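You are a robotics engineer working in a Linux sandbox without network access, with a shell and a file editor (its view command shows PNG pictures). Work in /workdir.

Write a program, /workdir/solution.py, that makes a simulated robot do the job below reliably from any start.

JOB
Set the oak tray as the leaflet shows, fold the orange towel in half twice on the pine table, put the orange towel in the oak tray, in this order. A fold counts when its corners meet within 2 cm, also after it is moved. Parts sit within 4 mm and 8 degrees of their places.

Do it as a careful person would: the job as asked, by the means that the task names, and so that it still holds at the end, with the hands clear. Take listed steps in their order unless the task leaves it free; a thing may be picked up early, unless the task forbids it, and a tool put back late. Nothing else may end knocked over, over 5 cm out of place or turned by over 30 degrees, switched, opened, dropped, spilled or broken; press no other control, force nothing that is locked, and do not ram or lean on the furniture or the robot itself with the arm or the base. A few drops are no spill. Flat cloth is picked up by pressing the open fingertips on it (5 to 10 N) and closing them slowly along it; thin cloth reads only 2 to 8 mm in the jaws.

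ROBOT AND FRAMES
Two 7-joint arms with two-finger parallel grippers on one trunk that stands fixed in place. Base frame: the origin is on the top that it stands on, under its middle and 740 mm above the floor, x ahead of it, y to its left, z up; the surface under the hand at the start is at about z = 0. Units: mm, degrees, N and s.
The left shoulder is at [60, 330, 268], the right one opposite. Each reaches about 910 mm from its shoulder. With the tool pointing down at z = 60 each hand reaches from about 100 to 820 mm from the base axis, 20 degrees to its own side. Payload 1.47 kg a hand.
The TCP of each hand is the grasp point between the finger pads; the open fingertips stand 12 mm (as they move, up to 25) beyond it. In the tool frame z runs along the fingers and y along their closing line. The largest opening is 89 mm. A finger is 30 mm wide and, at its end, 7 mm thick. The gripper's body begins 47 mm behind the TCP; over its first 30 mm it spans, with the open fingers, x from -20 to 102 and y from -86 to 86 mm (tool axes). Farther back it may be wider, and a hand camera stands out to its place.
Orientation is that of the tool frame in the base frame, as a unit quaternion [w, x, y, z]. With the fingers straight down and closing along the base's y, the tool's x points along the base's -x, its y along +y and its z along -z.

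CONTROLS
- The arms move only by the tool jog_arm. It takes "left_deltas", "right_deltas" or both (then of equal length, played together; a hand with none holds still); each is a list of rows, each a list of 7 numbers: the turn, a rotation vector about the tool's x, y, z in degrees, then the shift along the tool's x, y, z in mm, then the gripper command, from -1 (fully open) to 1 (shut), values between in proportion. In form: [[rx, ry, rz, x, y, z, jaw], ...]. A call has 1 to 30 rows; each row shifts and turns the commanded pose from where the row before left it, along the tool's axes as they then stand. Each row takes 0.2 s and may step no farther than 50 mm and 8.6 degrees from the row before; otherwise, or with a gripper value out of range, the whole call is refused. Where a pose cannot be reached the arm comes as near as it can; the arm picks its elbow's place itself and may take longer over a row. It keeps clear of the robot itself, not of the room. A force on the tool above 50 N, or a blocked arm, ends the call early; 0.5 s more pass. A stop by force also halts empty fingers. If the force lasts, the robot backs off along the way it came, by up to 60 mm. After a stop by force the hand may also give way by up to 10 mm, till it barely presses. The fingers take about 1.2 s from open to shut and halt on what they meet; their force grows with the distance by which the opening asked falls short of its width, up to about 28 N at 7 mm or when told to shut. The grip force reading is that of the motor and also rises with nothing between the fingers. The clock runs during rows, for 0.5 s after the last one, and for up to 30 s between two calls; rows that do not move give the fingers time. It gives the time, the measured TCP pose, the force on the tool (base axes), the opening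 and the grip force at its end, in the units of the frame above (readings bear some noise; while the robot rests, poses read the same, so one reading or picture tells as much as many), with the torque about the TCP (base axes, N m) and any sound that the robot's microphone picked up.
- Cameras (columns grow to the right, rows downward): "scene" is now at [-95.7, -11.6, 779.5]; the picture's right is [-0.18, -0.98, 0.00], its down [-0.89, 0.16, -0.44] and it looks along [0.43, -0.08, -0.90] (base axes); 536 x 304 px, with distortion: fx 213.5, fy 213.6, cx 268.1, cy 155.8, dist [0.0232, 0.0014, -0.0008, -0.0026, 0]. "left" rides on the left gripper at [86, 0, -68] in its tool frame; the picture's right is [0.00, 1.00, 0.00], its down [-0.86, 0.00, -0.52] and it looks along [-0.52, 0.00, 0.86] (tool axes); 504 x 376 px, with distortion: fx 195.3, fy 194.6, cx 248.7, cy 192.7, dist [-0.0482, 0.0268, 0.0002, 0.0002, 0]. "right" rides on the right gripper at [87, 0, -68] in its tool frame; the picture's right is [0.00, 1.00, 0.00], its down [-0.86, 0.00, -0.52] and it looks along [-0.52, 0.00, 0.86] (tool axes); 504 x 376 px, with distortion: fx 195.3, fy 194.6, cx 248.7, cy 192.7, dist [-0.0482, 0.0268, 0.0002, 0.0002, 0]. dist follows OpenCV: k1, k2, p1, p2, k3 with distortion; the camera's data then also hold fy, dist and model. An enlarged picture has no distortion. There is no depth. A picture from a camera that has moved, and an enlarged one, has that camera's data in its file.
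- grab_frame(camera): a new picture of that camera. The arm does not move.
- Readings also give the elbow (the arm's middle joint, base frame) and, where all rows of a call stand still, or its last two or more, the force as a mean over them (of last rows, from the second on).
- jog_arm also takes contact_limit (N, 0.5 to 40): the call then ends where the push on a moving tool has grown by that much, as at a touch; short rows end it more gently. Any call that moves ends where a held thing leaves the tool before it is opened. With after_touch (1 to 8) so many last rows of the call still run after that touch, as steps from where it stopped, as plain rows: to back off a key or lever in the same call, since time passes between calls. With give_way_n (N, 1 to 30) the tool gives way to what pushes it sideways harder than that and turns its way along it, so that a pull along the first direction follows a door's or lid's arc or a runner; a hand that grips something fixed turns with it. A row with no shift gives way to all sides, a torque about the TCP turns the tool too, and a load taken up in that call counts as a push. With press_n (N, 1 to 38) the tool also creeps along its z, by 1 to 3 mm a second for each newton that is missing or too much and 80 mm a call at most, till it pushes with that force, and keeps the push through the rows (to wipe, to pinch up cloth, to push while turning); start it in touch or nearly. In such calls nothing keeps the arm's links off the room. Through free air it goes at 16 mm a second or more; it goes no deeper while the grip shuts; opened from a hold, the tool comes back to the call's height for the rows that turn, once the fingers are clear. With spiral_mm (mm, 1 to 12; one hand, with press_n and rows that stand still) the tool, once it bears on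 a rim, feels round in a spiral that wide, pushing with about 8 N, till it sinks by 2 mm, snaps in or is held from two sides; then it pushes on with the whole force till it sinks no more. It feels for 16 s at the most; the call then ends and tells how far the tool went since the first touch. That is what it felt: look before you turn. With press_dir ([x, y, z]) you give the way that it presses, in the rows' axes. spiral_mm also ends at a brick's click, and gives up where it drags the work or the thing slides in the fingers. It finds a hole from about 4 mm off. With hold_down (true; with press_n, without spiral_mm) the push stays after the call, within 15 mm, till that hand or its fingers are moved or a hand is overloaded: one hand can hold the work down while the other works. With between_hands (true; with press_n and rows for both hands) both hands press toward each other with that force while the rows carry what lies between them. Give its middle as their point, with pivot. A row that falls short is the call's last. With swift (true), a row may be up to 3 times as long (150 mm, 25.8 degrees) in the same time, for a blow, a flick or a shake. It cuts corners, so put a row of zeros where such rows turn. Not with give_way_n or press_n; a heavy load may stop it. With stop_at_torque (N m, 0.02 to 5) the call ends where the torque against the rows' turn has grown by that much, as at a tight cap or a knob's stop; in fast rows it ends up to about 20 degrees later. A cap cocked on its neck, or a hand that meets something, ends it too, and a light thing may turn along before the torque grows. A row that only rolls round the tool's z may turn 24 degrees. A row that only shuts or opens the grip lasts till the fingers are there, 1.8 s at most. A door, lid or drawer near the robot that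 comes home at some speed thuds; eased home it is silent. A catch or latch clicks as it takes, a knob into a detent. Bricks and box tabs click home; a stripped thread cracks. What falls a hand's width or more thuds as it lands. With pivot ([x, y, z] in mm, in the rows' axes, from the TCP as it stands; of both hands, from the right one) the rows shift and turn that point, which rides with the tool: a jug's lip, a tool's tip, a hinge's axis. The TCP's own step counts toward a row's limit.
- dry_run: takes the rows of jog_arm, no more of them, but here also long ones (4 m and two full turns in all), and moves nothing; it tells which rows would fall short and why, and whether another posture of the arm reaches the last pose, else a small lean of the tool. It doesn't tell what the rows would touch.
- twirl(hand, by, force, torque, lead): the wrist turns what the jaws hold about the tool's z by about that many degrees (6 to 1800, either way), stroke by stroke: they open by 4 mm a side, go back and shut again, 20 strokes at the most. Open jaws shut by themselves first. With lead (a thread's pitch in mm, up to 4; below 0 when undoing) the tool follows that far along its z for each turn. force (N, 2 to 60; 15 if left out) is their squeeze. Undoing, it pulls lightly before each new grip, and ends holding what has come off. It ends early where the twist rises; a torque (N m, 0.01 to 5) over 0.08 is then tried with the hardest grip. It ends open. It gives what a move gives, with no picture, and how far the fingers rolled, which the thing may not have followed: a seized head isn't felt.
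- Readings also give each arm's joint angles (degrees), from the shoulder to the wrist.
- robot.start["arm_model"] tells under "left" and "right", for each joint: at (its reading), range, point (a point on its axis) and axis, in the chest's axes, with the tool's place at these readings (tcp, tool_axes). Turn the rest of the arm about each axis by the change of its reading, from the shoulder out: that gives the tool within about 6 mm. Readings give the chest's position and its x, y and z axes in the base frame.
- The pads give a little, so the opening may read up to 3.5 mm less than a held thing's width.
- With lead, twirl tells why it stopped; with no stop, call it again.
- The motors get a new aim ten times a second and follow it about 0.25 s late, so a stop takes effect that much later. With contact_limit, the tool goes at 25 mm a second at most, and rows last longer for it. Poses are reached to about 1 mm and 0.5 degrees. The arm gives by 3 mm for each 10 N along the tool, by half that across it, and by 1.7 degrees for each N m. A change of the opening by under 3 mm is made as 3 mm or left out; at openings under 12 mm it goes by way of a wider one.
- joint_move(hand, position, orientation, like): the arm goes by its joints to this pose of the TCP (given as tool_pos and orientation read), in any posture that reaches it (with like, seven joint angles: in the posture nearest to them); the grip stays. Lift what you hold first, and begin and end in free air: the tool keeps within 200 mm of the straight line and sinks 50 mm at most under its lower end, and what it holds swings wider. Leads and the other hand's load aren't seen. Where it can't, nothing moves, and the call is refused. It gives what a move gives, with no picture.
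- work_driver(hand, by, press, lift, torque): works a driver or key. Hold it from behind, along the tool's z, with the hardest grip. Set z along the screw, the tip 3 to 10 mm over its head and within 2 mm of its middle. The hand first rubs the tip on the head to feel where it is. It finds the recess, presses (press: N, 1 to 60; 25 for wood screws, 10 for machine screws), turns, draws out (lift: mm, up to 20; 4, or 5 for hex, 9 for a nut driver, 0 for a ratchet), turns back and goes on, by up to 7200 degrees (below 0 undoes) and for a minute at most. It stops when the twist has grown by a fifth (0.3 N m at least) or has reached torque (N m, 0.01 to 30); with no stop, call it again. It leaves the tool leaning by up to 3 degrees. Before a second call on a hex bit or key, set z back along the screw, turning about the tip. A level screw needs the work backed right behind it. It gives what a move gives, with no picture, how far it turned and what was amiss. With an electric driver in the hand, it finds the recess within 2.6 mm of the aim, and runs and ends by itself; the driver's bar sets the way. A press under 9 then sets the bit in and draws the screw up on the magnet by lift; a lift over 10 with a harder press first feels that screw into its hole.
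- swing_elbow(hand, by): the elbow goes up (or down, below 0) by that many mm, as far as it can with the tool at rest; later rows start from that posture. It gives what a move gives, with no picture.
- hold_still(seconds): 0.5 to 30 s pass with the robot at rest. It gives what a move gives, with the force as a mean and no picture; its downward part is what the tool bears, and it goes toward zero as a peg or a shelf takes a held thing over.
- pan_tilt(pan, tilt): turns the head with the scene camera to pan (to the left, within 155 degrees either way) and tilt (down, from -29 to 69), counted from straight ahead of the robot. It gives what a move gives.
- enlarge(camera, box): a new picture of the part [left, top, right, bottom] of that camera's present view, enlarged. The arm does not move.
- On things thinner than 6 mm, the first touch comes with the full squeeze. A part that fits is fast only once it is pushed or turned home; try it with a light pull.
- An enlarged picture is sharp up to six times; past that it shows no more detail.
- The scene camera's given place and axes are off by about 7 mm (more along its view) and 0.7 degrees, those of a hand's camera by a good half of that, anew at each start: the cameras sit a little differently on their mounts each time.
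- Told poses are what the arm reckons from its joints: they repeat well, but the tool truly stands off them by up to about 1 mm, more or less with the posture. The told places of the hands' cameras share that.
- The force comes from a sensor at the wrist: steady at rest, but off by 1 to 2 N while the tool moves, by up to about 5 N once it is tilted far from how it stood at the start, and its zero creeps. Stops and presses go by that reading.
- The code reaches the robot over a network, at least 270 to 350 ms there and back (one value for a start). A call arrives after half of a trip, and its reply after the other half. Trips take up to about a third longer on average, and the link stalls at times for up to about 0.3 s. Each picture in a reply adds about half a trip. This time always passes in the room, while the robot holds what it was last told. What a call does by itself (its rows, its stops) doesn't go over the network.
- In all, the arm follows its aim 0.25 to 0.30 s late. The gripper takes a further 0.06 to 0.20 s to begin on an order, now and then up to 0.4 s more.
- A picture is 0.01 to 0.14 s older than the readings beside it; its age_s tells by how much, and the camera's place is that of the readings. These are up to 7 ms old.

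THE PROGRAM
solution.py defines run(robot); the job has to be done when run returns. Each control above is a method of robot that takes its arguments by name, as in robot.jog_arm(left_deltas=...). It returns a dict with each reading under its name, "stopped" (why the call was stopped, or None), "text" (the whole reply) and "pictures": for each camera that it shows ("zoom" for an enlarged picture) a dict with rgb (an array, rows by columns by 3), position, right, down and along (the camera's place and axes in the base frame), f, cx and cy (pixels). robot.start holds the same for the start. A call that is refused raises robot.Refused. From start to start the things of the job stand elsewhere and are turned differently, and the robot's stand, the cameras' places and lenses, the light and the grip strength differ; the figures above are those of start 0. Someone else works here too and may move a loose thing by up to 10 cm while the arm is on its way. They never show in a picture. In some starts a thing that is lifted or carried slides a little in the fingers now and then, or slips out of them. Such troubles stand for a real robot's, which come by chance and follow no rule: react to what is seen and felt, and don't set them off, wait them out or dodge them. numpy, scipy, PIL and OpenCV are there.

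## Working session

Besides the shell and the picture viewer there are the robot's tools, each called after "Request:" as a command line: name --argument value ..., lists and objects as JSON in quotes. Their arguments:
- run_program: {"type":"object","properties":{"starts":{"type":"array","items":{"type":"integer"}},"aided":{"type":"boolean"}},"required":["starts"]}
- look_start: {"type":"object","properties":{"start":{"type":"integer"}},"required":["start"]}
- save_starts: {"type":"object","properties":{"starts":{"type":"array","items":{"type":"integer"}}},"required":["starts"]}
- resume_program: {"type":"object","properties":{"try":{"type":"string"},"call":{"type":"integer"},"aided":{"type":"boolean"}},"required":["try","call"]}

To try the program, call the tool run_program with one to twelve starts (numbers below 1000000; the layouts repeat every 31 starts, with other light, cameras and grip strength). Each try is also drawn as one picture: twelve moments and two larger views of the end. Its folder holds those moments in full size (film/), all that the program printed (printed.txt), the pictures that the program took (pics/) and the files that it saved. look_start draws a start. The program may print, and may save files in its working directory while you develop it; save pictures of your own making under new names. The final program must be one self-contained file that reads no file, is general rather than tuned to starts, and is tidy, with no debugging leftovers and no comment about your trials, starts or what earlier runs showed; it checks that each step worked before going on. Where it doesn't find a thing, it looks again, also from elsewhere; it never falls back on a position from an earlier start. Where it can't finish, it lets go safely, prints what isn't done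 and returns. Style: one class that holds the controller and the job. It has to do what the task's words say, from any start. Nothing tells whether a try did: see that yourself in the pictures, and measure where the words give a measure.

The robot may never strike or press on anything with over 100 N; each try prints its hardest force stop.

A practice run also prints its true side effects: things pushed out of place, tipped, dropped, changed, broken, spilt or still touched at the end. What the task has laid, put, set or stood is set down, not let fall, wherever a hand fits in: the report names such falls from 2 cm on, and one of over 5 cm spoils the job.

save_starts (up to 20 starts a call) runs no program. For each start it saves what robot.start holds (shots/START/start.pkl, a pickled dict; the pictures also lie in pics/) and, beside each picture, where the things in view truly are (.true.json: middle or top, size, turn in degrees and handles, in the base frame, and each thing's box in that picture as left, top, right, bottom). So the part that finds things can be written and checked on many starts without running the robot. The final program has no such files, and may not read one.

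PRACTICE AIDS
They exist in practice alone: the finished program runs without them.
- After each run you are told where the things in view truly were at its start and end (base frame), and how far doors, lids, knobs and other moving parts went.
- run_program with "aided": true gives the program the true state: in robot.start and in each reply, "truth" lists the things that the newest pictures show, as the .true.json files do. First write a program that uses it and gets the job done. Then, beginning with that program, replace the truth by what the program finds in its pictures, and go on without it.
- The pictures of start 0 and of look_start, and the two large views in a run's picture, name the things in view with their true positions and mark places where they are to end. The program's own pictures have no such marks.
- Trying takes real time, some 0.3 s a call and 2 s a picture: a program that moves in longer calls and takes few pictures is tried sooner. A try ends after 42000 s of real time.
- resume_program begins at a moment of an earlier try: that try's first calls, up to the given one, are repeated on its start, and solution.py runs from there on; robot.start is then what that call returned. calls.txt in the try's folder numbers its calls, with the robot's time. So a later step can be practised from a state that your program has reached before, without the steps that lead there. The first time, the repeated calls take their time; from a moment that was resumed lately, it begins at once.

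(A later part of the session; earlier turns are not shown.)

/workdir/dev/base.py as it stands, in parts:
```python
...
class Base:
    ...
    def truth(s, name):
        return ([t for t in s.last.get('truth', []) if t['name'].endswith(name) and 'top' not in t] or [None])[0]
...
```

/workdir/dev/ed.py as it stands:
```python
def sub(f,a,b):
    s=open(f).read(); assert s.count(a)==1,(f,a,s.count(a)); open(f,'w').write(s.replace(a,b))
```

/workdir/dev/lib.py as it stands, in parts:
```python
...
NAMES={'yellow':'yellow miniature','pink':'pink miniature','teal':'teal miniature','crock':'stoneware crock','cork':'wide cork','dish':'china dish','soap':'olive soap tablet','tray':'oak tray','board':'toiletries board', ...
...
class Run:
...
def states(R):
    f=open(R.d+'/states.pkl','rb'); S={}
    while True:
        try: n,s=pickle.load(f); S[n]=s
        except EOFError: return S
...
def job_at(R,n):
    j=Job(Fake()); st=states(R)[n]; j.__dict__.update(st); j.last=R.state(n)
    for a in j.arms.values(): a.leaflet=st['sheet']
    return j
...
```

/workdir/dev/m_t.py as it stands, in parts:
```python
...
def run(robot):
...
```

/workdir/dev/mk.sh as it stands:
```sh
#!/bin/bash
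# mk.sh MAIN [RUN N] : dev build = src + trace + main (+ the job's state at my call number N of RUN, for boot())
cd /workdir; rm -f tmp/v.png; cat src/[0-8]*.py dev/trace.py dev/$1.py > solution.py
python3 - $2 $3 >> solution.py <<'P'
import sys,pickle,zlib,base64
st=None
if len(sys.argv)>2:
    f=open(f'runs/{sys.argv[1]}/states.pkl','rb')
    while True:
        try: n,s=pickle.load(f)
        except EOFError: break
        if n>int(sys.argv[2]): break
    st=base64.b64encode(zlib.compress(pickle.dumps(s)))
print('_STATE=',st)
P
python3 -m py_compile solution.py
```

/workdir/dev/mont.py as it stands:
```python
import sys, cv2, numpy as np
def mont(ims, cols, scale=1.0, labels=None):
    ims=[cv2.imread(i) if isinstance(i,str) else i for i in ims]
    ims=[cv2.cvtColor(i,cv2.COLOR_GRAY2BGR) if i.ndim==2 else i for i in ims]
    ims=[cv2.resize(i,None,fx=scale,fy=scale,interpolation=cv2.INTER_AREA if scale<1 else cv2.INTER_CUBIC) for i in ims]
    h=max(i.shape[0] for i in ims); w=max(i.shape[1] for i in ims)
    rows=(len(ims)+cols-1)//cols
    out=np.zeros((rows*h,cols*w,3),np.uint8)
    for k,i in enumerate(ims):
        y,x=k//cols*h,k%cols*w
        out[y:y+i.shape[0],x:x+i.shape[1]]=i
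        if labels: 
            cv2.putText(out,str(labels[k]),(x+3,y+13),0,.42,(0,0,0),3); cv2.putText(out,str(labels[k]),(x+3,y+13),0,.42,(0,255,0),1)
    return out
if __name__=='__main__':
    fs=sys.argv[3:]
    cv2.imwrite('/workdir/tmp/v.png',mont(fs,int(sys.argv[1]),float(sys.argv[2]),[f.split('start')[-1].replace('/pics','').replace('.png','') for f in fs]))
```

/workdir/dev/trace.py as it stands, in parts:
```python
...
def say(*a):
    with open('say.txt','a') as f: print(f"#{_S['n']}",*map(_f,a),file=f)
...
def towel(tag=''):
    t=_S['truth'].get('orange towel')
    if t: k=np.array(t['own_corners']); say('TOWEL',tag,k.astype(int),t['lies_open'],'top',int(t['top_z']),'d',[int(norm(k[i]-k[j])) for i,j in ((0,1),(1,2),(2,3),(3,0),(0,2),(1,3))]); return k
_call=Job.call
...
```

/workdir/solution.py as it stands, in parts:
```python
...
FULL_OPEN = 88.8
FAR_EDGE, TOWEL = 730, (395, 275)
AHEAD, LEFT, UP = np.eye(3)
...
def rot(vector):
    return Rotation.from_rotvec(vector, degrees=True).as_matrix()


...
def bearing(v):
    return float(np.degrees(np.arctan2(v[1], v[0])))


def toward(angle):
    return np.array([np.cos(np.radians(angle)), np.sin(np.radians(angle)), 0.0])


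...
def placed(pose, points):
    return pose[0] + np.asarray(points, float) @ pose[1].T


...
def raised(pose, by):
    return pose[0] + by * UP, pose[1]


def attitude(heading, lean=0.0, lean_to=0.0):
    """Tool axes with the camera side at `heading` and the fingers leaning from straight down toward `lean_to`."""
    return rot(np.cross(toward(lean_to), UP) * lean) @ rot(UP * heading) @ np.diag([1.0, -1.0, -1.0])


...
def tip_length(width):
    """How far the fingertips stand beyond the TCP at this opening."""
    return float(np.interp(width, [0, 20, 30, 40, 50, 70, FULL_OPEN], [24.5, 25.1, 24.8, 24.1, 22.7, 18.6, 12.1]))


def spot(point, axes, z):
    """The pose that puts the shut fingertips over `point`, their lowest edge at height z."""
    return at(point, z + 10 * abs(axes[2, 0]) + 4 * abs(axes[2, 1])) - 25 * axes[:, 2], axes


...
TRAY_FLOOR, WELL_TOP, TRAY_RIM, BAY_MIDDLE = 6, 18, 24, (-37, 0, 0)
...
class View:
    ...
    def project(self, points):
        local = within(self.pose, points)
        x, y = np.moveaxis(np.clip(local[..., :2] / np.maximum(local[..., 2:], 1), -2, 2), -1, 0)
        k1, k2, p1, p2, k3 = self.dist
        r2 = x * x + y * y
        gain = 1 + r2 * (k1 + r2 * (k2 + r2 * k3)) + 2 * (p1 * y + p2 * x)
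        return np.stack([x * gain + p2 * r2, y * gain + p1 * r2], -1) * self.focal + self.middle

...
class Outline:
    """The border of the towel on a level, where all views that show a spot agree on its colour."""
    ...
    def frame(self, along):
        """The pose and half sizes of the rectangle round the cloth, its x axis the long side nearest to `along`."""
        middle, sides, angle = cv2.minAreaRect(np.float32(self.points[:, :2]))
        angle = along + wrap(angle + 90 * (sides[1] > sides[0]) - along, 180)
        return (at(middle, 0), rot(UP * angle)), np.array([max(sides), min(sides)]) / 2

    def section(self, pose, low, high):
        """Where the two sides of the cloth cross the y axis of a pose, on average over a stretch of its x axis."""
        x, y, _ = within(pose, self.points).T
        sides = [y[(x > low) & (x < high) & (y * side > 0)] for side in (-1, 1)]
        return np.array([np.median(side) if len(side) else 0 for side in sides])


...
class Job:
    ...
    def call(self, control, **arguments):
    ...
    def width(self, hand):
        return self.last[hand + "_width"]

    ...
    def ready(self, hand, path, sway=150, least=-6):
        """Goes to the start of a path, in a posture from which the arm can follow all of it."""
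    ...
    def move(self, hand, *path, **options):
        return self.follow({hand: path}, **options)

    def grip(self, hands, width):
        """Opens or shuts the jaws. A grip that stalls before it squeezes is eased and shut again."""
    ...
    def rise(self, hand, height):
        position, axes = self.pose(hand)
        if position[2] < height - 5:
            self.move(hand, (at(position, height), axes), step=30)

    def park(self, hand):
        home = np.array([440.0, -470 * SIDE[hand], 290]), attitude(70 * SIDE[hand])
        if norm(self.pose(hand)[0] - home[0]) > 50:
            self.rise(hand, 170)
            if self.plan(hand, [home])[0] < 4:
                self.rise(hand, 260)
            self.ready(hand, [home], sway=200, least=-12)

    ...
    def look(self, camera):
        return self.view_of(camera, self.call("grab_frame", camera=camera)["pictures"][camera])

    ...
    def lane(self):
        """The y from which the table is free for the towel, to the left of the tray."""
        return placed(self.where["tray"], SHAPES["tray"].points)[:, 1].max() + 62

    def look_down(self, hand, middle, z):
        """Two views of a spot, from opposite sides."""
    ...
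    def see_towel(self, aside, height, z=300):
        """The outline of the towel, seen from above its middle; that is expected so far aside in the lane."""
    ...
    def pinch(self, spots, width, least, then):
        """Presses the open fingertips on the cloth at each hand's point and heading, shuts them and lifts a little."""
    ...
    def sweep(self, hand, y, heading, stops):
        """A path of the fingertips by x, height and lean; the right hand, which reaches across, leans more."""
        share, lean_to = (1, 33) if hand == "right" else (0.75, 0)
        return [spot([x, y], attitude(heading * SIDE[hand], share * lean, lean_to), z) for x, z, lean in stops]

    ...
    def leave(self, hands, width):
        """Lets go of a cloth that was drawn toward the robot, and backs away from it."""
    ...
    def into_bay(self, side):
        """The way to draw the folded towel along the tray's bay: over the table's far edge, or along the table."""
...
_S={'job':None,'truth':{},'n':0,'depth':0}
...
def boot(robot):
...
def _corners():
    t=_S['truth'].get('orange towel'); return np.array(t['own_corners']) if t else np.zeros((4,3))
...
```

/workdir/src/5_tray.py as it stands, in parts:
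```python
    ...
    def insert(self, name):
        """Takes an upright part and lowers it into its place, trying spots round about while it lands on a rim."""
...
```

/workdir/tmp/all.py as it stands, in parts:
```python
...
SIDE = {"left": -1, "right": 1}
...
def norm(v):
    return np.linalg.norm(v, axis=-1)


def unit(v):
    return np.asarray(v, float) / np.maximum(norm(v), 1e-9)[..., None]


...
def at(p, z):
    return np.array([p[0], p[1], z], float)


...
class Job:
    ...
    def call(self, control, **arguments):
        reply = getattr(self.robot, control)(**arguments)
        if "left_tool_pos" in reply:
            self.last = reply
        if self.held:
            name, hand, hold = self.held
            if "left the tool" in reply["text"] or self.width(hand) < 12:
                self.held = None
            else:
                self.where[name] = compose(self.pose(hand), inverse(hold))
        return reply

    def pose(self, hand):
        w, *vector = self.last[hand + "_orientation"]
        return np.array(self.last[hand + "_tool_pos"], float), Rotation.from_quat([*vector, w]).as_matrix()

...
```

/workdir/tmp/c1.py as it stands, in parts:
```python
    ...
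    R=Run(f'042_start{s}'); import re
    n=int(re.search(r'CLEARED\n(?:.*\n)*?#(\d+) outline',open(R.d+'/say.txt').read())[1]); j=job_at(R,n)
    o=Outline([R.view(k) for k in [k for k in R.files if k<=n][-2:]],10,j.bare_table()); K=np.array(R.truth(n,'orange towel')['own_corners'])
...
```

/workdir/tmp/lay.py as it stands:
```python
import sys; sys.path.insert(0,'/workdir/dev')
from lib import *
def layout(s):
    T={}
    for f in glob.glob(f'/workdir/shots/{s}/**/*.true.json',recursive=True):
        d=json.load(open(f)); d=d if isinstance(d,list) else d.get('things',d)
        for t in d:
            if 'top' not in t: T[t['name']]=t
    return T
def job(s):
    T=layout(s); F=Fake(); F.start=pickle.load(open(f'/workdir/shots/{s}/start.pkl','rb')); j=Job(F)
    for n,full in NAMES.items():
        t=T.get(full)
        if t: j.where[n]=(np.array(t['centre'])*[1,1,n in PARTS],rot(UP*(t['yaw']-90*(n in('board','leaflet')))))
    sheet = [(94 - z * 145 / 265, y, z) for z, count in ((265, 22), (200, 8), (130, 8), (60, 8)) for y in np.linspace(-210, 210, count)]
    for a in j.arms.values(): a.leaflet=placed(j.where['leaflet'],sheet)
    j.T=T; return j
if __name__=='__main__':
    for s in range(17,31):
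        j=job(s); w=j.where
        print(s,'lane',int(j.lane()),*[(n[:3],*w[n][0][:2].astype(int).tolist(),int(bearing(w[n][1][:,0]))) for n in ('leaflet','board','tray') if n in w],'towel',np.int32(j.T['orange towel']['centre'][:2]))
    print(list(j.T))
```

View /workdir/tmp/v1.png

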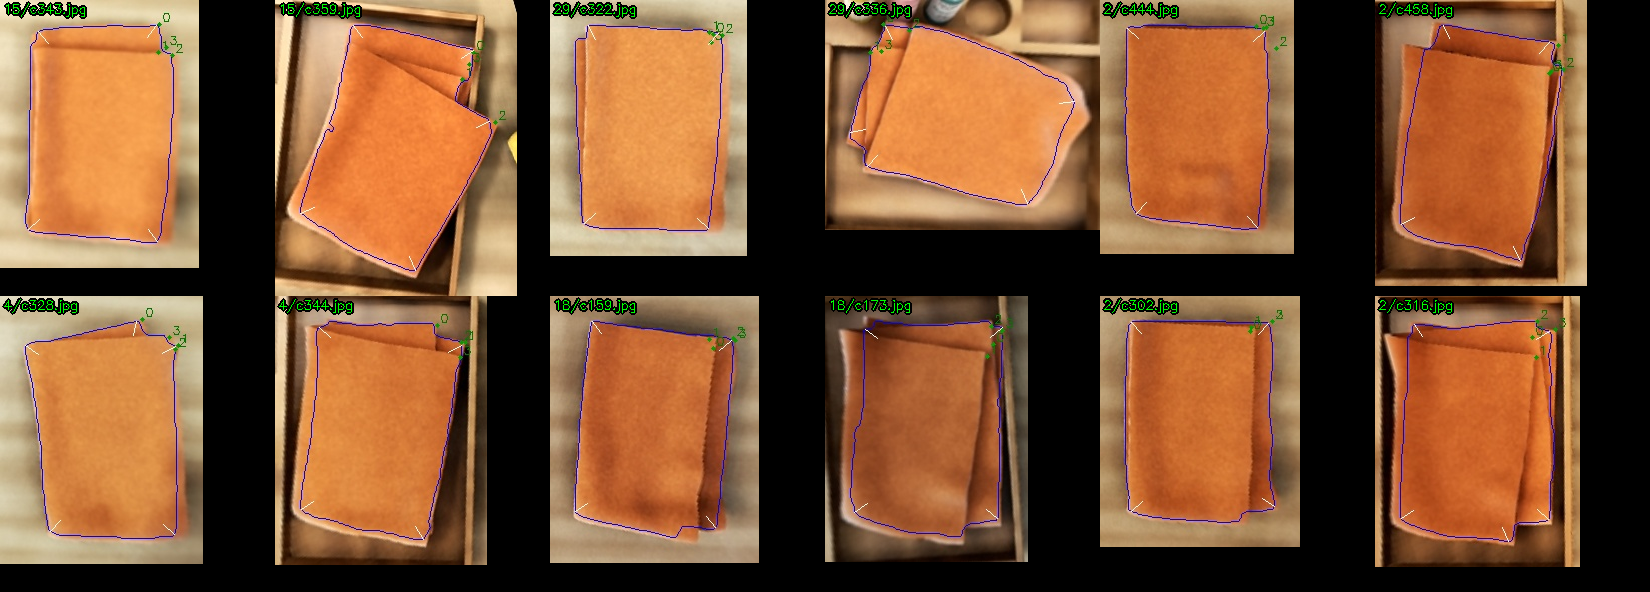

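View /workdir/tmp/v.png

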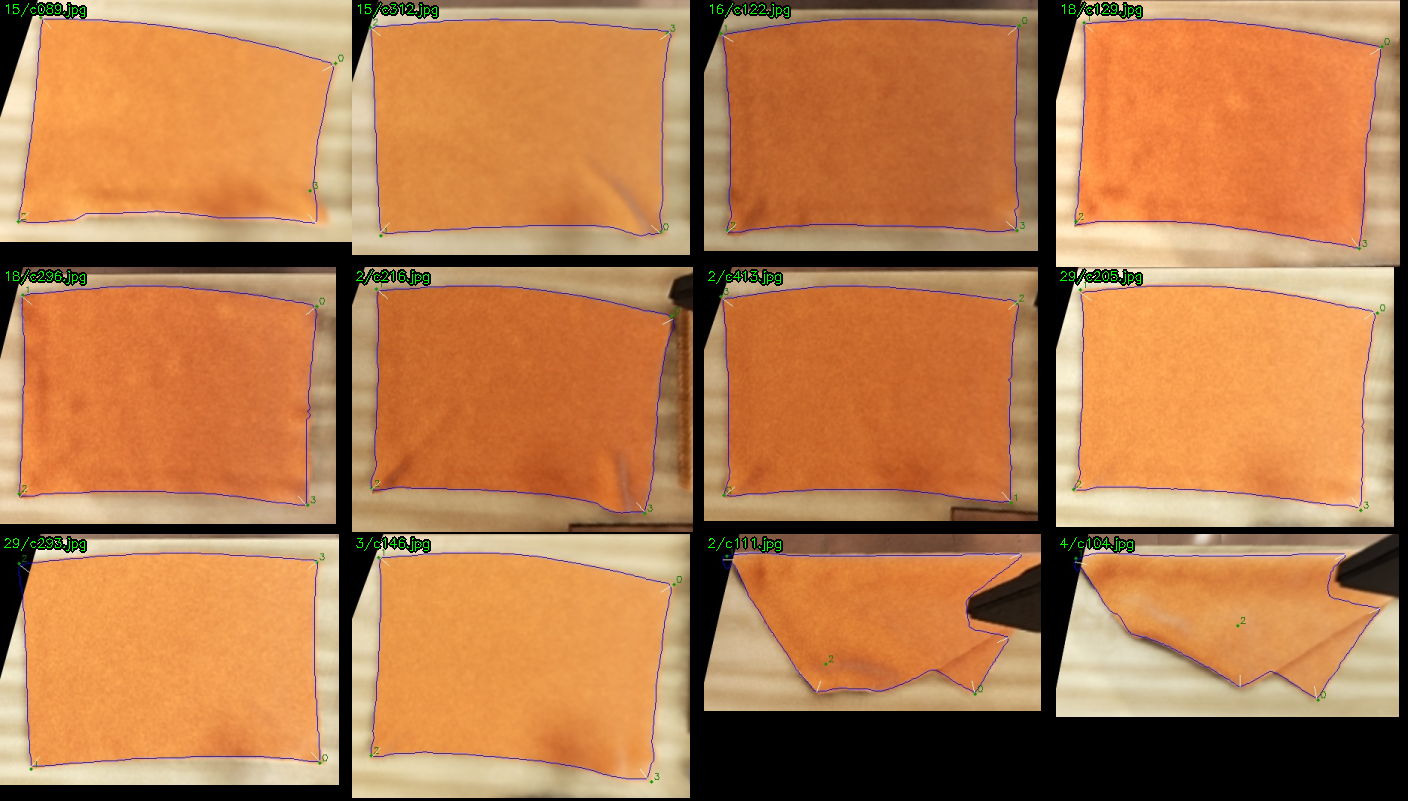

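```bash
cd /workdir && cat > tmp/c2.py <<'E'
from lay import *
import re
for d in sorted(glob.glob('runs/04[23]_*')):
    R=Run(d); txt=open(d+'/say.txt').read()
    for m in re.finditer(r'#(\d+) RESULT fold([12]) (.*)',txt):
        n=int(m[1]); t=[int(x) for x in re.findall(r'#(\d+) touch',txt) if int(x)<n][-1]; K=np.array(R.truth(t,'orange towel')['own_corners']); out=[]
        g=[k for k in range(t,n) if R.log[k].get('left_tool_pos',[0,0,0])[2]>100][0]
        if m[2]=='1':
            for h in SIDE:
                p=R.pose(t,h); a,b=K[np.argsort(norm(K-p[0]))[:2]]; u=unit(at(a-b,0)); u*=np.sign(u[0]); out.append(f"{h[0]} off {(p[0]-(a+b)/2)@u:5.1f} z{p[0][2]:.0f} w{R.log[g][h+'_width']}")
        else:
            p=R.pose(t,'left'); o=np.argsort(K[:,1]); a,b=K[o[2:]].mean(0),K[o[:2]].mean(0); u=unit(at(a-b,0)); out.append(f"      off {(p[0]-(a+b)/2)@u:5.1f} x{(p[0]-(a+b)/2)[0]:.0f} z{p[0][2]:.0f} w{R.log[g]['left_width']}")
        print(m[2],d[5:].replace('_start','/'),t,*out,m[3][:60])
E
python3 tmp/c2.py | sort -s -k1,1; grep -v "^#26" runs/043_start27/say.txt | cut -c1-170 | head -40
```

```text
1 042/17 121 l off  11.6 z29 w40.3 r off -10.4 z28 w40.0 [-37,-4.0,3.0] [-30,-4.0,11.0]
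1 043/15 316 l off   3.7 z29 w40.5 r off   1.9 z29 w39.7 [-.00,4.0,18.0] [-.00,3.0,6.0] 128 127
1 043/16 126 l off  14.2 z29 w40.5 r off  -6.1 z29 w40.5 [66,-35,.00] [-24.0,12.0,6.0] 126 132
1 043/18 133 l off  11.4 z29 w40.4 r off  12.6 z30 w40.0 [-32,-2.0,5.0] [-25.0,-1.0,8.0] 142 138
1 043/18 300 l off  -4.1 z28 w40.0 r off  -5.0 z31 w40.0 [78,-58,.00] [-1.0,2.0,11.0] 131 126
1 043/2 275 l off  11.4 z28 w40.3 r off  11.8 z28 w40.0 [-29.0,-2.0,5.0] [-27.0,-1.0,9.0] 133 140
1 043/2 417 l off  -0.3 z28 w39.7 r off   0.4 z29 w39.7 [2.0,3.0,14.0] [1.0,3.0,6.0] 127 122
1 043/29 297 l off   4.3 z30 w40.0 r off   3.8 z30 w40.4 [-4.0,4.0,12.0] [-.00,5.0,5.0] 128 127
1 043/3 501 l off   1.0 z28 w40.3 r off -16.1 z29 w40.3 [67,-26.0,-.00] [-.00,16.0,5.0] 144 123
1 043/4 301 l off   8.7 z28 w39.9 r off  -0.2 z29 w39.9 [3.0,-5.0,6.0] [-.00,-3.0,8.0] 127 126
1 043/4 447 l off   3.1 z29 w39.9 r off  -4.4 z28 w40.3 [63,-57,.00] [-38,9.0,3.0] 122 136
2 042/17 135       off   0.5 x-37 z34 w9.2 37 [[-4,18,3],[-2,6,23],[4,-18,4],[2,-7,3]]
2 043/15 332       off   3.9 x-46 z32 w12.4 34 [[20,5,11],[-2,-2,3],[-8,6,15],[-10,-8,16]]
2 043/16 142       off -10.3 x-27 z33 w8.7 26.0 [[8,4,8],[-16,-6,5],[8,-6,11],[-1,8,21]]
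2 043/18 148       off   0.7 x-37 z33 w9.6 32 [[1,-12,3],[-7,10,3],[3,-10,10],[2,14,22]]
2 043/18 314       off -18.0 x-24 z34 w8.8 35 [[6,14,6],[-15,-14,7],[4,-1,9],[4,1,21]]
2 043/2 291       off   0.5 x-37 z32 w9.1 27.7 [[4,-11,5],[-6,11,3],[4,-11,11],[-2,10,22]]
2 043/2 433       off  -1.3 x-44 z32 w9.1 30 [[5,-1,4],[-16,-11,3],[6,9,9],[4,2,18]]
2 043/29 311       off   0.5 x-48 z34 w9.6 15.8 [[2,1,9],[-6,3,3],[4,5,15],[1,-8,12]]
2 043/3 517       off -13.5 x-30 z31 w8.7 54 [[9,18,3],[-25,-24,3],[8,14,9],[9,-8,12]]
2 043/4 317       off  -0.3 x-42 z33 w9.2 46 [[-8,-12,12],[-12,-9,3],[18,24,13],[0,-3,17]]
2 043/4 463       off -16.1 x-23 z33 w9.2 31 [[7,6,8],[-15,-8,4],[5,-10,7],[2,13,19]]
#32 search tray .52 ([593,-157,-.57] y-94 t0) err [.80,1.6] .22 0
#32 TIGHT right .47 ([676,-228,150] y79 t180)
#38 search tray .52 ([593,-158,.33] y-94 t0) err [.70,1.5] .11 0
#38 tray ([592,-157,.00] y-94 t0) err [-.30,2.1] .38 0
#45 search teal .62 ([422,67,37] y0 t0) err [-.30,.10,1.2]  0
#45 seated teal False ([-305,-213,-4.8] y94 t0)
#45 choose teal right ([422,67,60] y0 t180) 28.9 ([615,-251,65] y86 t180)
#47 refine teal .58 [.24,-.18,.00] .00 err [-.10,-.10,1.2]  0
#49 refine teal .56 [.35,.06,.00] .00 err [.00,.10,1.2]  0
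#51 grip [r,28.9,27.7]
#53 refine tray .29 ([618,-135,-1.7] y100 t0) err [-52,256] -.30 0
#54 TIGHT right .77 ([675,-227,150] y79 t180)
#60 search tray .17 ([615,-136,-1.6] y100 t0) err [-55,255] -.21 0
#60 TIGHT right .08 ([682,-253,150] y-46 t180)
#66 search tray .18 ([626,-134,-2.8] y100 t0) err [-44,257] -.20 0
#79 search tray .45 ([669,-387,2.8] y-80 t0) err [-1.0,4.2] -.01 0
#79 TIGHT right -36 ([770,-466,150] y-80 t180)
#79 SETBACK the right arm has no room for that
#82 touch r [439.6, -0.5, 74.8] [.40,.00,.50]
#90 search teal .63 ([442,-2.3,37] y-60 t0) err [-.70,-.30,1.0]  0
#90 seated teal False ([-510,-185,-7.8] y20 t0)
#90 TIGHT right -34 ([772,-437,150] y70 t180)
#90 SETBACK the right arm has no room for that
#96 search yellow .73 ([414,-60,37] y0 t0) err [-.30,.30,.80]  0
#102 search crock .69 ([345,-29.8,32] y0 t0) err [-.20,.20,1.2]  0
#108 search cork .55 ([345,-100,19.7] y0 t0) err [-.00,.10,.70]  0
#115 search teal .64 ([442,-2.3,37] y-60 t0) err [-.60,-.30,1.2]  0
#115 seated teal False ([-510,-185,-7.6] y20 t0)
#115 TIGHT right -34 ([772,-437,150] y70 t180)
#115 SETBACK the right arm has no room for that
#121 search teal .64 ([442,-2.2,37] y-60 t0) err [-.60,-.20,1.4]  0
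#121 seated teal False ([-510,-185,-7.4] y20 t0)
#121 TIGHT right -36 ([770,-466,150] y-80 t180)
#121 SETBACK the right arm has no room for that
#127 search yellow .73 ([414,-60,37] y0 t0) err [-.10,.20,1.0]  0
#133 search crock .69 ([345,-30,32] y0 t0) err [-.10,-.20,1.2]  0
#139 search cork .53 ([345,-100,19.4] y0 t0) err [-.20,-.10,.40]  0
#145 search teal .63 ([442,-2.5,37] y-60 t0) err [-.70,-.50,.70]  0
#145 seated teal False ([-510,-186,-8.2] y20 t0)
#145 TIGHT right -36 ([770,-466,150] y-80 t180)
```

```bash
cd /workdir && cat > tmp/c3.py <<'E'
from lay import *
R=Run('043_start27')
for n in range(36,50):
    r=R.log[n]; t=[t['centre'] for t in r.get('truth',[]) if t['name']=='oak tray' and 'top' not in t]
    print(n,r['call'],r.get('time_s'),r.get('right_tool_pos'),np.int32(r.get('right_joint angles',0)),t)
j=job_at(R,38); a=j.arms['right']
E
python3 tmp/c3.py; sed -n 38,44p runs/043_start27/calls.txt | cut -c1-300
```

```text
36 jog_arm 98.6 [677.4, -257.1, 149.7] [ 23  35 -23  83  14  63  69] [[592.0, -159.0, 12.0]]
37 enlarge None None 0 [[592.0, -159.0, 12.0]]
38 grab_frame None None 0 [[592.0, -159.0, 12.0]]
39 joint_move 103.5 [429.1, 55.8, 150.2] [ 51  16  -5 108   1  54  96] [[592.0, -159.0, 12.0]]
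40 jog_arm 104.7 [433.1, 55.7, 150.1] [ 50  17  -5 108   2  54  95] [[592.0, -159.0, 12.0]]
41 enlarge None None 0 [[592.0, -159.0, 12.0]]
42 grab_frame None None 0 [[592.0, -159.0, 12.0]]
43 jog_arm 110.5 [419.3, 81.5, 150.0] [ 34  19  16 105  -6  55 -44] [[592.0, -159.0, 12.0]]
44 enlarge None None 0 [[592.0, -159.0, 12.0]]
45 grab_frame None None 0 [[592.0, -159.0, 12.0]]
46 jog_arm 125.4 [422.4, 67.5, 159.5] [ 43  16   4 107  -1  55  48] [[592.0, -159.0, 12.0]]
47 enlarge None None 0 [[592.0, -159.0, 12.0]]
48 jog_arm 127.4 [422.0, 67.0, 111.2] [ 43  20   4 110  -1  48  49] [[592.0, -159.0, 12.0]]
49 enlarge None None 0 [[592.0, -159.0, 12.0]]
38 99.6 s grab_frame
39 103.5 s joint_move
40 104.7 s jog_arm
41 105.0 s enlarge
42 105.6 s grab_frame
43 110.5 s jog_arm
44 110.8 s enlarge
```

```bash
cd /workdir && sed -i 's/range(36,50)/range(50,55)/' tmp/c3.py && python3 tmp/c3.py && python3 - <<'E'
import sys; sys.path.insert(0,'tmp')
from lay import *
R=Run('043_start27'); print(R.log[52]['right_force'],R.log[50]['right_force']); import subprocess
subprocess.run(['python3','dev/mont.py','3','0.9',R.files[45],R.files[53],R.files[57]])
E
sed -n 1,150p src/5_tray.py
```

```text
50 jog_arm 131.0 [420.6, 66.8, 59.9] [ 43  25   4 112  -3  42  50] [[592.0, -159.0, 12.0]]
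51 jog_arm 132.7 [420.8, 67.3, 59.4] [ 43  25   4 112  -3  42  50] [[592.0, -159.0, 12.0]]
52 jog_arm 137.5 [614.9, -249.8, 93.6] [  3  26   5 105  -3  48 -76] [[670.0, -391.0, 12.0]]
53 enlarge None None 0 [[670.0, -391.0, 12.0]]
54 jog_arm 141.3 [616.0, -251.0, 150.7] [  2  21   5 101  -2  56 -76] [[670.0, -391.0, 12.0]]
[0.7, 0.1, 0.0] [0.2, 0.1, -0.2]

    # ------------------------------------------------------------ setting the tray

    def seat(self, name):
        """The pose in which a part is to end."""
        if name in self.HOLDER:
            holder = self.where[self.HOLDER[name]]
            return holder[0] + self.SEAT_HEIGHT[name] * UP, rot(UP * bearing(holder[1][:, 0]))
        height = TRAY_FLOOR + SHAPES[name].rest_height(np.eye(3))
        return compose(self.where["tray"], (at(WELLS[name], height), np.eye(3)))

    def seated(self, name):
        off, turn = compose(inverse(self.seat(name)), self.where[name])
        aligned = SHAPES[name].round or abs(wrap(bearing(turn[:, 0]), 180)) < 6
        centred = norm(off[:2]) < (3 if name == "soap" else 5)
        down = abs(off[2]) < (4 if name in ("crock", "cork", "dish") else 10)
        return centred and aligned and down and angle_between(turn[:, 2], UP) < 7

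    def holds(self, name, pitches):
        """Ways to take a part: the tool's pose in the part's frame, and the part's width between the fingers."""
        shape, axes = SHAPES[name], self.where[name][1]
        level = bearing(axes[2]) if shape.round else 0
        for yaw, pitch in itertools.product(range(0, 360, 15 if shape.round else 90), pitches):
            tool = attitude(level + yaw) @ rot(LEFT * pitch)
            width = np.ptp(shape.points @ tool[:, 1])
            if width < 65 and abs(axes[2] @ tool[:, 1]) < (0.45 if axes[2, 2] > 0.7 else 0.2):
                yield (self.GRIP_HEIGHT[name] * UP - (tip_length(width) - 6) * tool[:, 2], tool), width

    def route(self, grasp, target):
        """Over a part, down to it, up over everything, across and down."""
        return [(at(grasp[0] - 50 * grasp[1][:, 2], 160), grasp[1]), (grasp[0] - 50 * grasp[1][:, 2], grasp[1]), grasp,
                (at(grasp[0], 150), grasp[1]), (at(target[0], 150), target[1]), target]

    def choose(self, name, hands, pitches, goals):
        """The hand, hold and goal with the most room for the fingers and the arm at both ends."""
        options = []
        for hold, width in self.holds(name, pitches):
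            grasp = compose(self.where[name], hold)
            gap = min(self.clearance(placed(grasp, hand_cloud(w)), [name]) for w in (width, width + 16))
            options.append((min(gap, 10) - abs(wrap(split(grasp[1])[0] - 20)) / 90, gap, hold, width, grasp))
        trials = []
        for merit, gap, hold, width, grasp in sorted(options, key=lambda option: -option[0])[:8]:
            ranked, cloud = [], hand_cloud(width + 12)
            for goal in goals:
                target = compose(goal, hold)
                end_gap = self.clearance(placed(target, cloud), [name, self.HOLDER.get(name)])
                turn = norm(rotvec(target[1] @ grasp[1].T))
                ranked.append((merit + min(end_gap, 10) - turn / 120, min(gap, end_gap), hold, width, grasp, goal))
            trials += sorted(ranked, key=lambda trial: -trial[0])[:8]
        best = None
        for _, gap, hold, width, grasp, goal in sorted(trials, key=lambda trial: -trial[0]):
            for hand in hands:
                if best is None or min(3 * gap, 8) > best[0]:
                    room = min(self.plan(hand, self.route(grasp, compose(goal, hold)))[0], 3 * gap, 8)
                    if best is None or room > best[0]:
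                        best = room, hand, hold, width, goal
        if best is None or best[0] < -6:
            raise Setback(f"there is no room to take the {name}")
        return best[1:]

    def fetch(self, name, hand, hold, width, goal):
        """Takes a part and brings it over its goal, no higher than the things in its way call for."""
        route = self.route(compose(self.where[name], hold), compose(goal, hold))
        self.park(other(hand))
        self.opening[hand] = width + 16
        self.ready(hand, route)
        for stage, care in zip(route[1:3], ({}, {"contact_limit": 5})):
            if not self.still_there(hand, name):
                raise Setback(f"the {name} has moved")
            if self.move(hand, stage, **care):
                raise Setback(f"the fingers met something on the way to the {name}")
        self.grip([hand], 0)
        if abs(self.width(hand) + 0.5 - width) > 5:
            raise Setback(f"the jaws did not get the {name}")
        self.held = name, hand, hold
        cloud = np.r_[hand_cloud(width), within(hold, SHAPES[name].points)]
        for height in range(int(max(route[2][0][2], route[5][0][2])) + 30, 200, 10):
            way = [(at(position, height), axes) for position, axes in route[3:5]]
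            poses = tracks({hand: coordinates(hand, way[0])}, {hand: way[1:]}, 15, 8)[hand]
            if self.clearance(np.concatenate([placed(pose, cloud) for pose in poses]), [name]) > 14:
                break
        self.move(hand, *way, step=30)

    def let_go(self, hand, extra=12):
        self.held = None
        self.grip([hand], self.width(hand) + extra)
        self.rise(hand, 160)
        self.opening[hand] = FULL_OPEN

    def free_spots(self, name):
        """Spots on the table that the right hand can reach, the clearest first."""
        spots = [p for p in box(range(420, 640, 20), range(-200, 240, 20), [5]) if norm((p - SHOULDER["right"])[:2]) < 660]
        spots.sort(key=lambda p: norm(p - [440, np.clip(self.where[name][0][1], 0, 160), 0]))
        return sorted(spots, key=lambda p: -min(self.clearance(p + ring(0, 25), [name], table=False), 20))

    def set_down(self, spot):
        """Lowers the held part onto the table, turned as it is."""
        name, hand, hold = self.held
        axes = self.where[name][1]
        target = compose((at(spot, SHAPES[name].rest_height(axes)), axes), hold)
        if norm((self.pose(hand)[0] - target[0])[:2]) > 20:
            self.rise(hand, 150)
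            self.ready(hand, [(at(target[0], 150), target[1]), target])
        self.move(hand, raised(target, 25), step=30)
        self.move(hand, raised(target, -6), contact_limit=3, step=3)
        self.let_go(hand, 20)

    def stand_up(self, name):
        """Stands a part upright on a free spot of the table, where the right hand can take it."""
        height = SHAPES[name].rest_height(np.eye(3))
        goals = [(at(spot, height), axes) for spot in self.free_spots(name)[:12:2] for axes in turned(45)]
        pitches = (0,) if self.where[name][1][2, 2] > 0.7 else (-65, -45, -35, 35, 45, 65)
        hand, hold, width, goal = self.choose(name, ("right", "left"), pitches, goals)
        self.fetch(name, hand, hold, width, goal)
        self.set_down(goal[0])

    def insert(self, name):
        """Takes an upright part and lowers it into its place, trying spots round about while it lands on a rim."""
        goals = [compose(self.seat(name), (np.zeros(3), axes)) for axes in turned(30 if SHAPES[name].round else 180)]
        hand, hold, width, goal = self.choose(name, ["right"], [0], goals)
        over_seat = compose(inverse(self.seat(name)), compose(goal, hold))
        self.fetch(name, hand, hold, width, goal)
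        if not self.still_there(hand, self.HOLDER.get(name, "tray")):
            self.inspect_tray()
        target = compose(self.seat(name), over_seat)
        self.move(hand, (at(target[0], self.pose(hand)[0][2]), target[1]), raised(target, 22), step=25)
        for radius, angle in [(0, 0), *itertools.product((3, 6), range(0, 360, 60))]:
            aim = target[0] + radius * toward(angle + 10 * radius), target[1]
            if radius:
                lifted = raised(self.pose(hand), 15)
                self.move(hand, lifted, (at(aim[0], lifted[0][2]), aim[1]), step=8)
            self.move(hand, raised(aim, -3), contact_limit=3, step=2.5)
            if self.pose(hand)[0][2] - target[0][2] > 4:
                self.press(hand, 8)
            if name in self.HOLDER or self.pose(hand)[0][2] - target[0][2] < 9.5:
                self.let_go(hand)
                self.where[name] = compose(aim, inverse(hold))
                return
        raise Setback(f"the {name} does not go in")

    def press_cork(self, hand):
        """Pushes the cork home with the shut fingertips, no harder than it takes."""
        position = self.where["cork"][0]
        home = spot(position, attitude(20), self.seat("crock")[0][2] + self.SEAT_HEIGHT["cork"] + 10.5)
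        self.opening[hand] = 8
        self.ready(hand, [raised(home, 70), home])
        self.move(hand, raised(home, 16), step=25)
        self.move(hand, raised(home, -3), contact_limit=3, step=2.5)
        for force in (12, 24, 36):
            self.press(hand, force)
```

View /workdir/tmp/v.png

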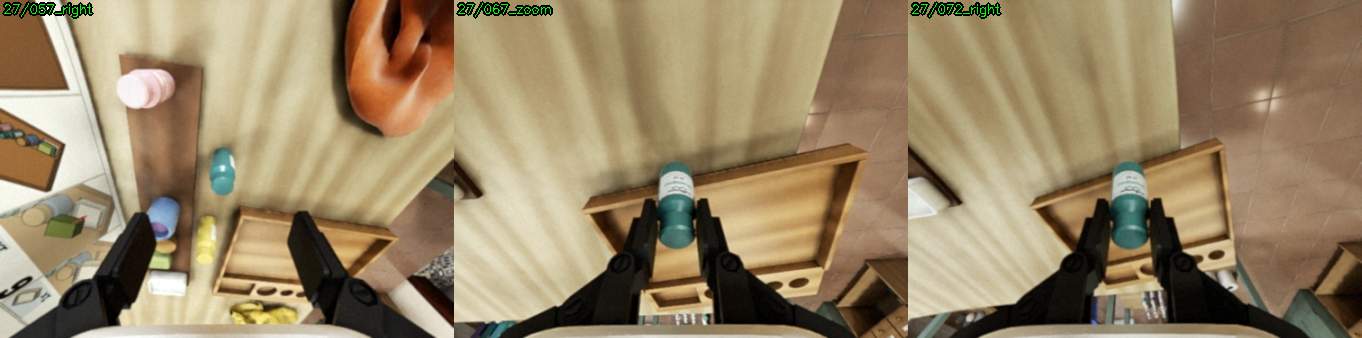

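```bash
cd /workdir && cat > tmp/c4.py <<'E'
from lay import *
R=Run('043_start27'); print(R.truth(53,'teal')['centre'],R.pose(53,'right')[0],R.truth(57,'teal')['centre'],R.pose(57,'right')[0])
out=[]
for d in sorted(glob.glob('runs/03[5-9]_*')+glob.glob('runs/04*')):
    try: R=Run(d); S=states(R)
    except Exception: continue
    last=None
    for n,r in R.log.items():
        if r['call']=='enlarge' and n in S and S[n].get('held'):
            nm=S[n]['held'][0]; t=[t for t in r.get('truth',[]) if t['name']==NAMES[nm]]
            if t and last!=(nm,n-1) : out.append(round(S[n]['where'][nm][0][2]-t[0]['centre'][2]))
print(np.unique(out,return_counts=True))
E
python3 tmp/c4.py
```

```text
[615.0, -248.0, 56.0] [ 614.9 -249.8   93.6] [674.0, -225.0, 111.0] [ 674.7 -226.8  148.7]
(array([-2, -1,  0,  1,  2,  3,  4,  5,  7,  9, 15]), array([ 4, 25, 55, 68, 35,  8,  3,  2,  2,  1,  5]))
```

```bash
cd /workdir
cat > tmp/e.py <<'E'
import sys; sys.path.insert(0,'dev')
from ed import sub
f='src/5_tray.py'
sub(f,'[name]) > 14:','[name]) > 30:')
sub(f,'raised(target, 22), step=25)','raised(target, 32), step=25)')
E
python3 tmp/e.py
cat > dev/m_x.py <<'E'
_S['max']=6
def rel(j,tag,cam='scene'):
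    if cam: j.look(cam)
    k=_corners()[_S['order']]; say('RESULT',tag,int(max(norm(a-b) for a in k for b in k)),int(max(norm((a-b)[:2]) for a in k for b in k)),(k-k.mean(0)).round().astype(int),k.mean(0).astype(int))
def zoom(j,p,r=170):
    v=j.look('scene'); c=v.project(np.array(p,float)); s=r*213/norm(p-v.pose[0]); j.call('enlarge',camera='scene',box=np.int32(np.clip(np.r_[c-s,c+s],0,[535,303]*2)).tolist())
def draw(j,h,y,hd,lean,end=490):
    return j.sweep(h,y,hd,((FAR_EDGE-90,250,42),(FAR_EDGE+20,220,47),(FAR_EDGE+22,50,47),(FAR_EDGE-50,20,max(42,lean-5)),(end,10,lean)))
def clasp(j,h,point,back,heading,lean,width,then):
    "inner finger pins at point, outer comes in"
    axes=attitude(heading,lean,back); s=np.sign(axes[:,1]@toward(back)); inner=at(point,point[2])
    P=lambda w,dz=0:(inner+dz*UP-s*w/2*axes[:,1]-tip_length(w)*axes[:,2],axes)
    j.rise(h,100); j.opening[h]=width; j.ready(h,[P(width,90),P(width),P(0,40),*then]); j.move(h,P(width,15),step=30); j.move(h,P(width),step=4); j.look(h); say('force',j.last[h+'_force'])
    W=np.linspace(width,0,9); j.call('jog_arm',**{h+'_deltas':[[0,0,0,0,float(s*(max(a,12)-max(b,12))/2),0,float(1-2*b/FULL_OPEN)] for a,b in zip(W,W[1:])]})
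    j.grip([h],0); j.look(h); j.move(h,raised(j.pose(h),25),step=15)
@guarded
def run(robot):
    j=boot(robot); y=j.lane(); o=j.see_towel(195,8); k=_corners(); _S['order']=sorted(range(4),key=lambda i:(k[i,1]>k[:,1].mean(),k[i,2]*(1 if k[i,1]<k[:,1].mean() else -1)))
    frame,(length,breadth)=o.frame(90); across=frame[0],frame[1]@rot(UP*-90)
    mid=o.section(across,-.8*breadth,.8*breadth).mean(); far=-o.section(frame,-30,30)[0]
    point=placed(across,[far-V['d'],mid,10]); path=draw(j,'left',y+90,90,22)
    j.pinch({'left':(point,bearing(across[1][:,0]))},65,6,{'left':path})
    for i,lean in enumerate(V['leans']):
        path=draw(j,'left',y+90,90,lean)
        j.move('left',(j.pose('left')[0]+[80*(i>0),0,150],j.pose('left')[1]),*path[:2],step=25); j.call('hold_still',seconds=1); zoom(j,np.array([740,y+90,120])); rel(j,'hang',0)
        j.move('left',*path[2:],step=25); rel(j,f'draw{lean}')
    j.leave(['left'],40); o=j.see_towel(100,12,200); rel(j,'fold2',0)
    frame,(length,b)=o.frame(0); side=1 if abs(j.where['tray'][1][0,1])>.7 else -1; back=bearing(frame[1][:,0])
    turned=frame[0],frame[1]@rot(UP*-90); nose=o.section(turned,V['e']-15,V['e']+15)[0]
    point=placed(frame,[nose+V['in'],-V['e'],V['z']]); heading=back+90*side
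    path=[spot(point+sh,attitude(heading,35,33),sh[2]) for sh in ([55,0,130],[70,-50,280])]+j.into_bay(side)
    j.park('left'); clasp(j,'right',point,back,heading,V['lean'],V['w'],path); rel(j,'clasped')
    j.move('right',*path[:4],step=25); j.call('hold_still',seconds=1); rel(j,'hang'); say(j.pose('right')[0],j.width('right'))
    j.move('right',*path[4:],step=25); rel(j,'drawn')
    j.grip(['right'],38); p,a=j.pose('right'); j.move('right',(p-60*a[:,2],a),(at(p,200),a),step=25)
    W=j.look_down('right',placed(j.where['tray'],BAY_MIDDLE),200); Outline(W,15,norm(Outline.SPOTS-j.where['tray'][0])<260,.72); rel(j,'end',0)
E
cat > dev/x.sh <<'E'
#!/bin/bash
# x.sh RUN N 'dict'
cd /workdir; dev/mk.sh m_x $1 $2; echo "V=$3" >> solution.py
E
chmod +x dev/x.sh; dev/x.sh 043_start2 429 "dict(d=35,leans=(22,45,62),e=20,z=22,lean=25,w=46,**{'in':22})"; sed -n 428,430p runs/043_start2/calls.txt
```

```text
428 975.3 s jog_arm
429 975.6 s grab_frame
430 978.5 s joint_move
```

Request:
resume_program --try "043_start2" --call 429 --aided true

```text
start 2: the program ran to its end; ended at 1033 s after 29 calls; force stops 0; side effects: wt towel is still touched; picture: runs/044_start2/film.png
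truly, at the start (base frame, mm): oak tray middle [577.0, -214.0, 12.0], turned 90.0 degrees; teal miniature middle [405.0, -7.0, 36.0], turned -28.0 degrees; pink miniature middle [334.0, 48.0, 44.0], turned -136.0 degrees; yellow miniature middle [345.0, -65.0, 44.0], turned 90.0 degrees; stoneware crock middle [345.0, -130.0, 31.0], turned 90.0 degrees; wide cork middle [345.0, -200.0, 19.0], turned 90.0 degrees; china dish middle [312.0, -352.0, 20.0], turned -139.0 degrees; olive soap tablet middle [329.0, -261.0, 19.0], turned 117.0 degrees; orange towel middle [642.0, 143.0, 20.0], its own corners [[635.0, 215.0, 3.0], [526.0, 124.0, 15.0], [714.0, 82.0, 3.0], [720.0, 192.0, 3.0]], 31% lying open; pine table top [340.0, -110.0, 0.0], turned -90.0 degrees; oak tray top [577.0, -252.0, 6.0], turned 90.0 degrees; oak tray leaflet middle [172.0, -58.0, 133.0], turned 91.0 degrees; toiletries board middle [345.0, -150.0, 4.0], turned 90.0 degrees
truly, at the end (base frame, mm): oak tray middle [577.0, -214.0, 12.0], turned 90.0 degrees; teal miniature middle [549.0, -123.0, 42.0], turned -29.0 degrees; pink miniature middle [364.0, 26.0, 44.0], turned -140.0 degrees; yellow miniature middle [367.0, -87.0, 44.0], turned 86.0 degrees; stoneware crock middle [363.0, -153.0, 31.0], turned 86.0 degrees; wide cork middle [359.0, -222.0, 19.0], turned 86.0 degrees; china dish middle [315.0, -372.0, 20.0], turned -143.0 degrees; olive soap tablet middle [339.0, -282.0, 19.0], turned 113.0 degrees; orange towel middle [756.0, 93.0, 142.0], its own corners [[766.0, 36.0, 51.0], [758.0, 30.0, 46.0], [743.0, 30.0, 55.0], [776.0, 19.0, 69.0]], 8% lying open; pine table top [340.0, -110.0, 0.0], turned -90.0 degrees; oak tray top [577.0, -252.0, 6.0], turned 90.0 degrees; yellow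 t-shirt middle [606.0, -542.0, 31.0], its own corners (two of the hem, then the upper outer ends) [[574.0, -553.0, 9.0], [600.0, -560.0, 1.0], [664.0, -628.0, 1.0], [579.0, -442.0, 2.0]], the middle of its top edge [649.0, -525.0, 2.0], 22% lying open; toiletries board middle [362.0, -173.0, 4.0], turned 86.0 degrees
```

```bash
cd /workdir; d=$(ls -d runs/044*); grep -v -E "TOWEL|outline" $d/say.txt | cut -c1-150; ls $d/pics/*.png | tr '\n' ' ' | sed "s#$d/pics/##g"
```

```text
#11 touch l [567.8, 179.1, 31.8] [-.90,2.1,6.8]
#12 grip [l,9.9,27.4]
#17 RESULT hang 42 40 [[-2,1,-8],[-21,0,-1],[18,-10,13],[5,8,-5]] [757,33,61]
#19 RESULT draw22 20 14 [[1,0,-4],[-7,-5,-8],[5,-1,8],[2,6,2]] [656,33,10]
#23 RESULT hang 40 39 [[-4,3,-10],[-19,-4,2],[20,-6,12],[2,7,-4]] [775,28,54]
#25 RESULT draw45 20 18 [[5,3,-4],[-10,-6,-7],[1,-4,9],[3,7,3]] [656,31,10]
#29 RESULT hang 40 37 [[-2,1,-9],[-20,1,0],[16,-10,14],[6,8,-4]] [760,29,55]
#29 SETBACK the left arm would run out of room
481_left.png 482_left.png 483_right.png 484_scene.png 486_left.png 488_left.png 497_scene.png 498_zoom.png 500_scene.png 503_scene.png 504_zoom.png 506_scene.png 509_scene.png 510_zoom.png 
```

```bash
cd /workdir && dev/x.sh 043_start2 429 "dict(d=20,leans=(22,),e=25,z=22,lean=25,w=46,**{'in':22})"; cat > dev/xs.sh <<'E'
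#!/bin/bash
cd /workdir; d=$(ls -d runs/* | tail -1); grep -v -E "TOWEL|outline" $d/say.txt | cut -c1-150; ls $d/pics/*.png | tail -12 | tr '\n' ' ' | sed "s#$d/pics/##g"
E
chmod +x dev/xs.sh
```

```text
(no output)
```

Request:
resume_program --try "043_start2" --call 429 --aided true

```text
start 2: the program ran to its end; ended at 1091 s after 51 calls; force stops 0; side effects: none; picture: runs/045_start2/film.png
truly, at the start (base frame, mm): oak tray middle [577.0, -214.0, 12.0], turned 90.0 degrees; teal miniature middle [405.0, -7.0, 36.0], turned -28.0 degrees; pink miniature middle [334.0, 48.0, 44.0], turned -136.0 degrees; yellow miniature middle [345.0, -65.0, 44.0], turned 90.0 degrees; stoneware crock middle [345.0, -130.0, 31.0], turned 90.0 degrees; wide cork middle [345.0, -200.0, 19.0], turned 90.0 degrees; china dish middle [312.0, -352.0, 20.0], turned -139.0 degrees; olive soap tablet middle [329.0, -261.0, 19.0], turned 117.0 degrees; orange towel middle [642.0, 143.0, 20.0], its own corners [[635.0, 215.0, 3.0], [526.0, 124.0, 15.0], [714.0, 82.0, 3.0], [720.0, 192.0, 3.0]], 31% lying open; pine table top [340.0, -110.0, 0.0], turned -90.0 degrees; oak tray top [577.0, -252.0, 6.0], turned 90.0 degrees; oak tray leaflet middle [172.0, -58.0, 133.0], turned 91.0 degrees; toiletries board middle [345.0, -150.0, 4.0], turned 90.0 degrees
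truly, at the end (base frame, mm): oak tray middle [577.0, -214.0, 12.0], turned 90.0 degrees; teal miniature middle [549.0, -123.0, 42.0], turned -29.0 degrees; pink miniature middle [364.0, 26.0, 44.0], turned -140.0 degrees; yellow miniature middle [367.0, -87.0, 44.0], turned 86.0 degrees; stoneware crock middle [363.0, -153.0, 31.0], turned 86.0 degrees; wide cork middle [359.0, -222.0, 19.0], turned 86.0 degrees; china dish middle [315.0, -372.0, 20.0], turned -143.0 degrees; olive soap tablet middle [339.0, -282.0, 19.0], turned 113.0 degrees; orange towel middle [591.0, -241.0, 18.0], its own corners [[690.0, -298.0, 17.0], [691.0, -305.0, 11.0], [673.0, -311.0, 9.0], [678.0, -312.0, 26.0]], 26% lying open; pine table top [340.0, -110.0, 0.0], turned -90.0 degrees; oak tray top [577.0, -252.0, 6.0], turned 90.0 degrees; toiletries board middle [362.0, -173.0, 4.0], turned 86.0 degrees; yellow t-shirt middle [606.0, -542.0, 31.0], its own corners (two of the hem, then the upper outer ends) [[574.0, -553.0, 9.0], [600.0, -560.0, 1.0], [664.0, -628.0, 1.0], [579.0, -442.0, 2.0]], the middle of its top edge [649.0, -525.0, 2.0], 22% lying open
```

```bash
cd /workdir; dev/xs.sh; d=runs/045_start2; python3 dev/mont.py 4 0.8 runs/044_start2/pics/498_zoom.png $d/pics/*zoom.png $(ls $d/pics/*_right.png | sed -n 2,3p) $d/c0*.jpg
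```

```text
#11 touch l [582.1, 178.8, 31.8] [-.60,2.1,6.7]
#12 grip [l,9.9,26.1]
#17 RESULT hang 30 25 [[0,0,-7],[-15,-2,-2],[9,-10,15],[7,11,-5]] [768,37,63]
#19 RESULT draw22 17 9 [[2,2,-4],[-6,-2,-7],[2,-4,9],[2,4,3]] [653,33,10]
#25 RESULT fold2 17 9 [[3,1,-4],[-5,-2,-7],[2,-3,9],[1,5,3]] [649,33,10]
#26 TIGHT right -2.9 ([454,103,123] y82 t155)
#32 force [1.8,.30,.20]
#36 grip [r,4.8,28.1]
#39 RESULT clasped 17 9 [[3,2,-4],[-6,-2,-7],[1,-4,9],[1,4,3]] [646,33,10]
#43 RESULT hang 40 34 [[0,2,-10],[-18,4,-2],[12,-14,18],[7,8,-6]] [782,-315,66]
#43 [744,-250,272] 4.0
#45 RESULT drawn 22 21 [[8,2,-5],[-10,-4,-7],[-6,-6,10],[8,8,1]] [685,-306,15]
#51 RESULT end 22 21 [[8,2,-5],[-10,-4,-7],[-5,-6,10],[7,8,1]] [683,-306,15]
498_scene.png 499_zoom.png 501_scene.png 505_left.png 507_left.png 514_right.png 519_right.png 521_scene.png 525_scene.png 527_scene.png 531_right.png 533_right.png 
```

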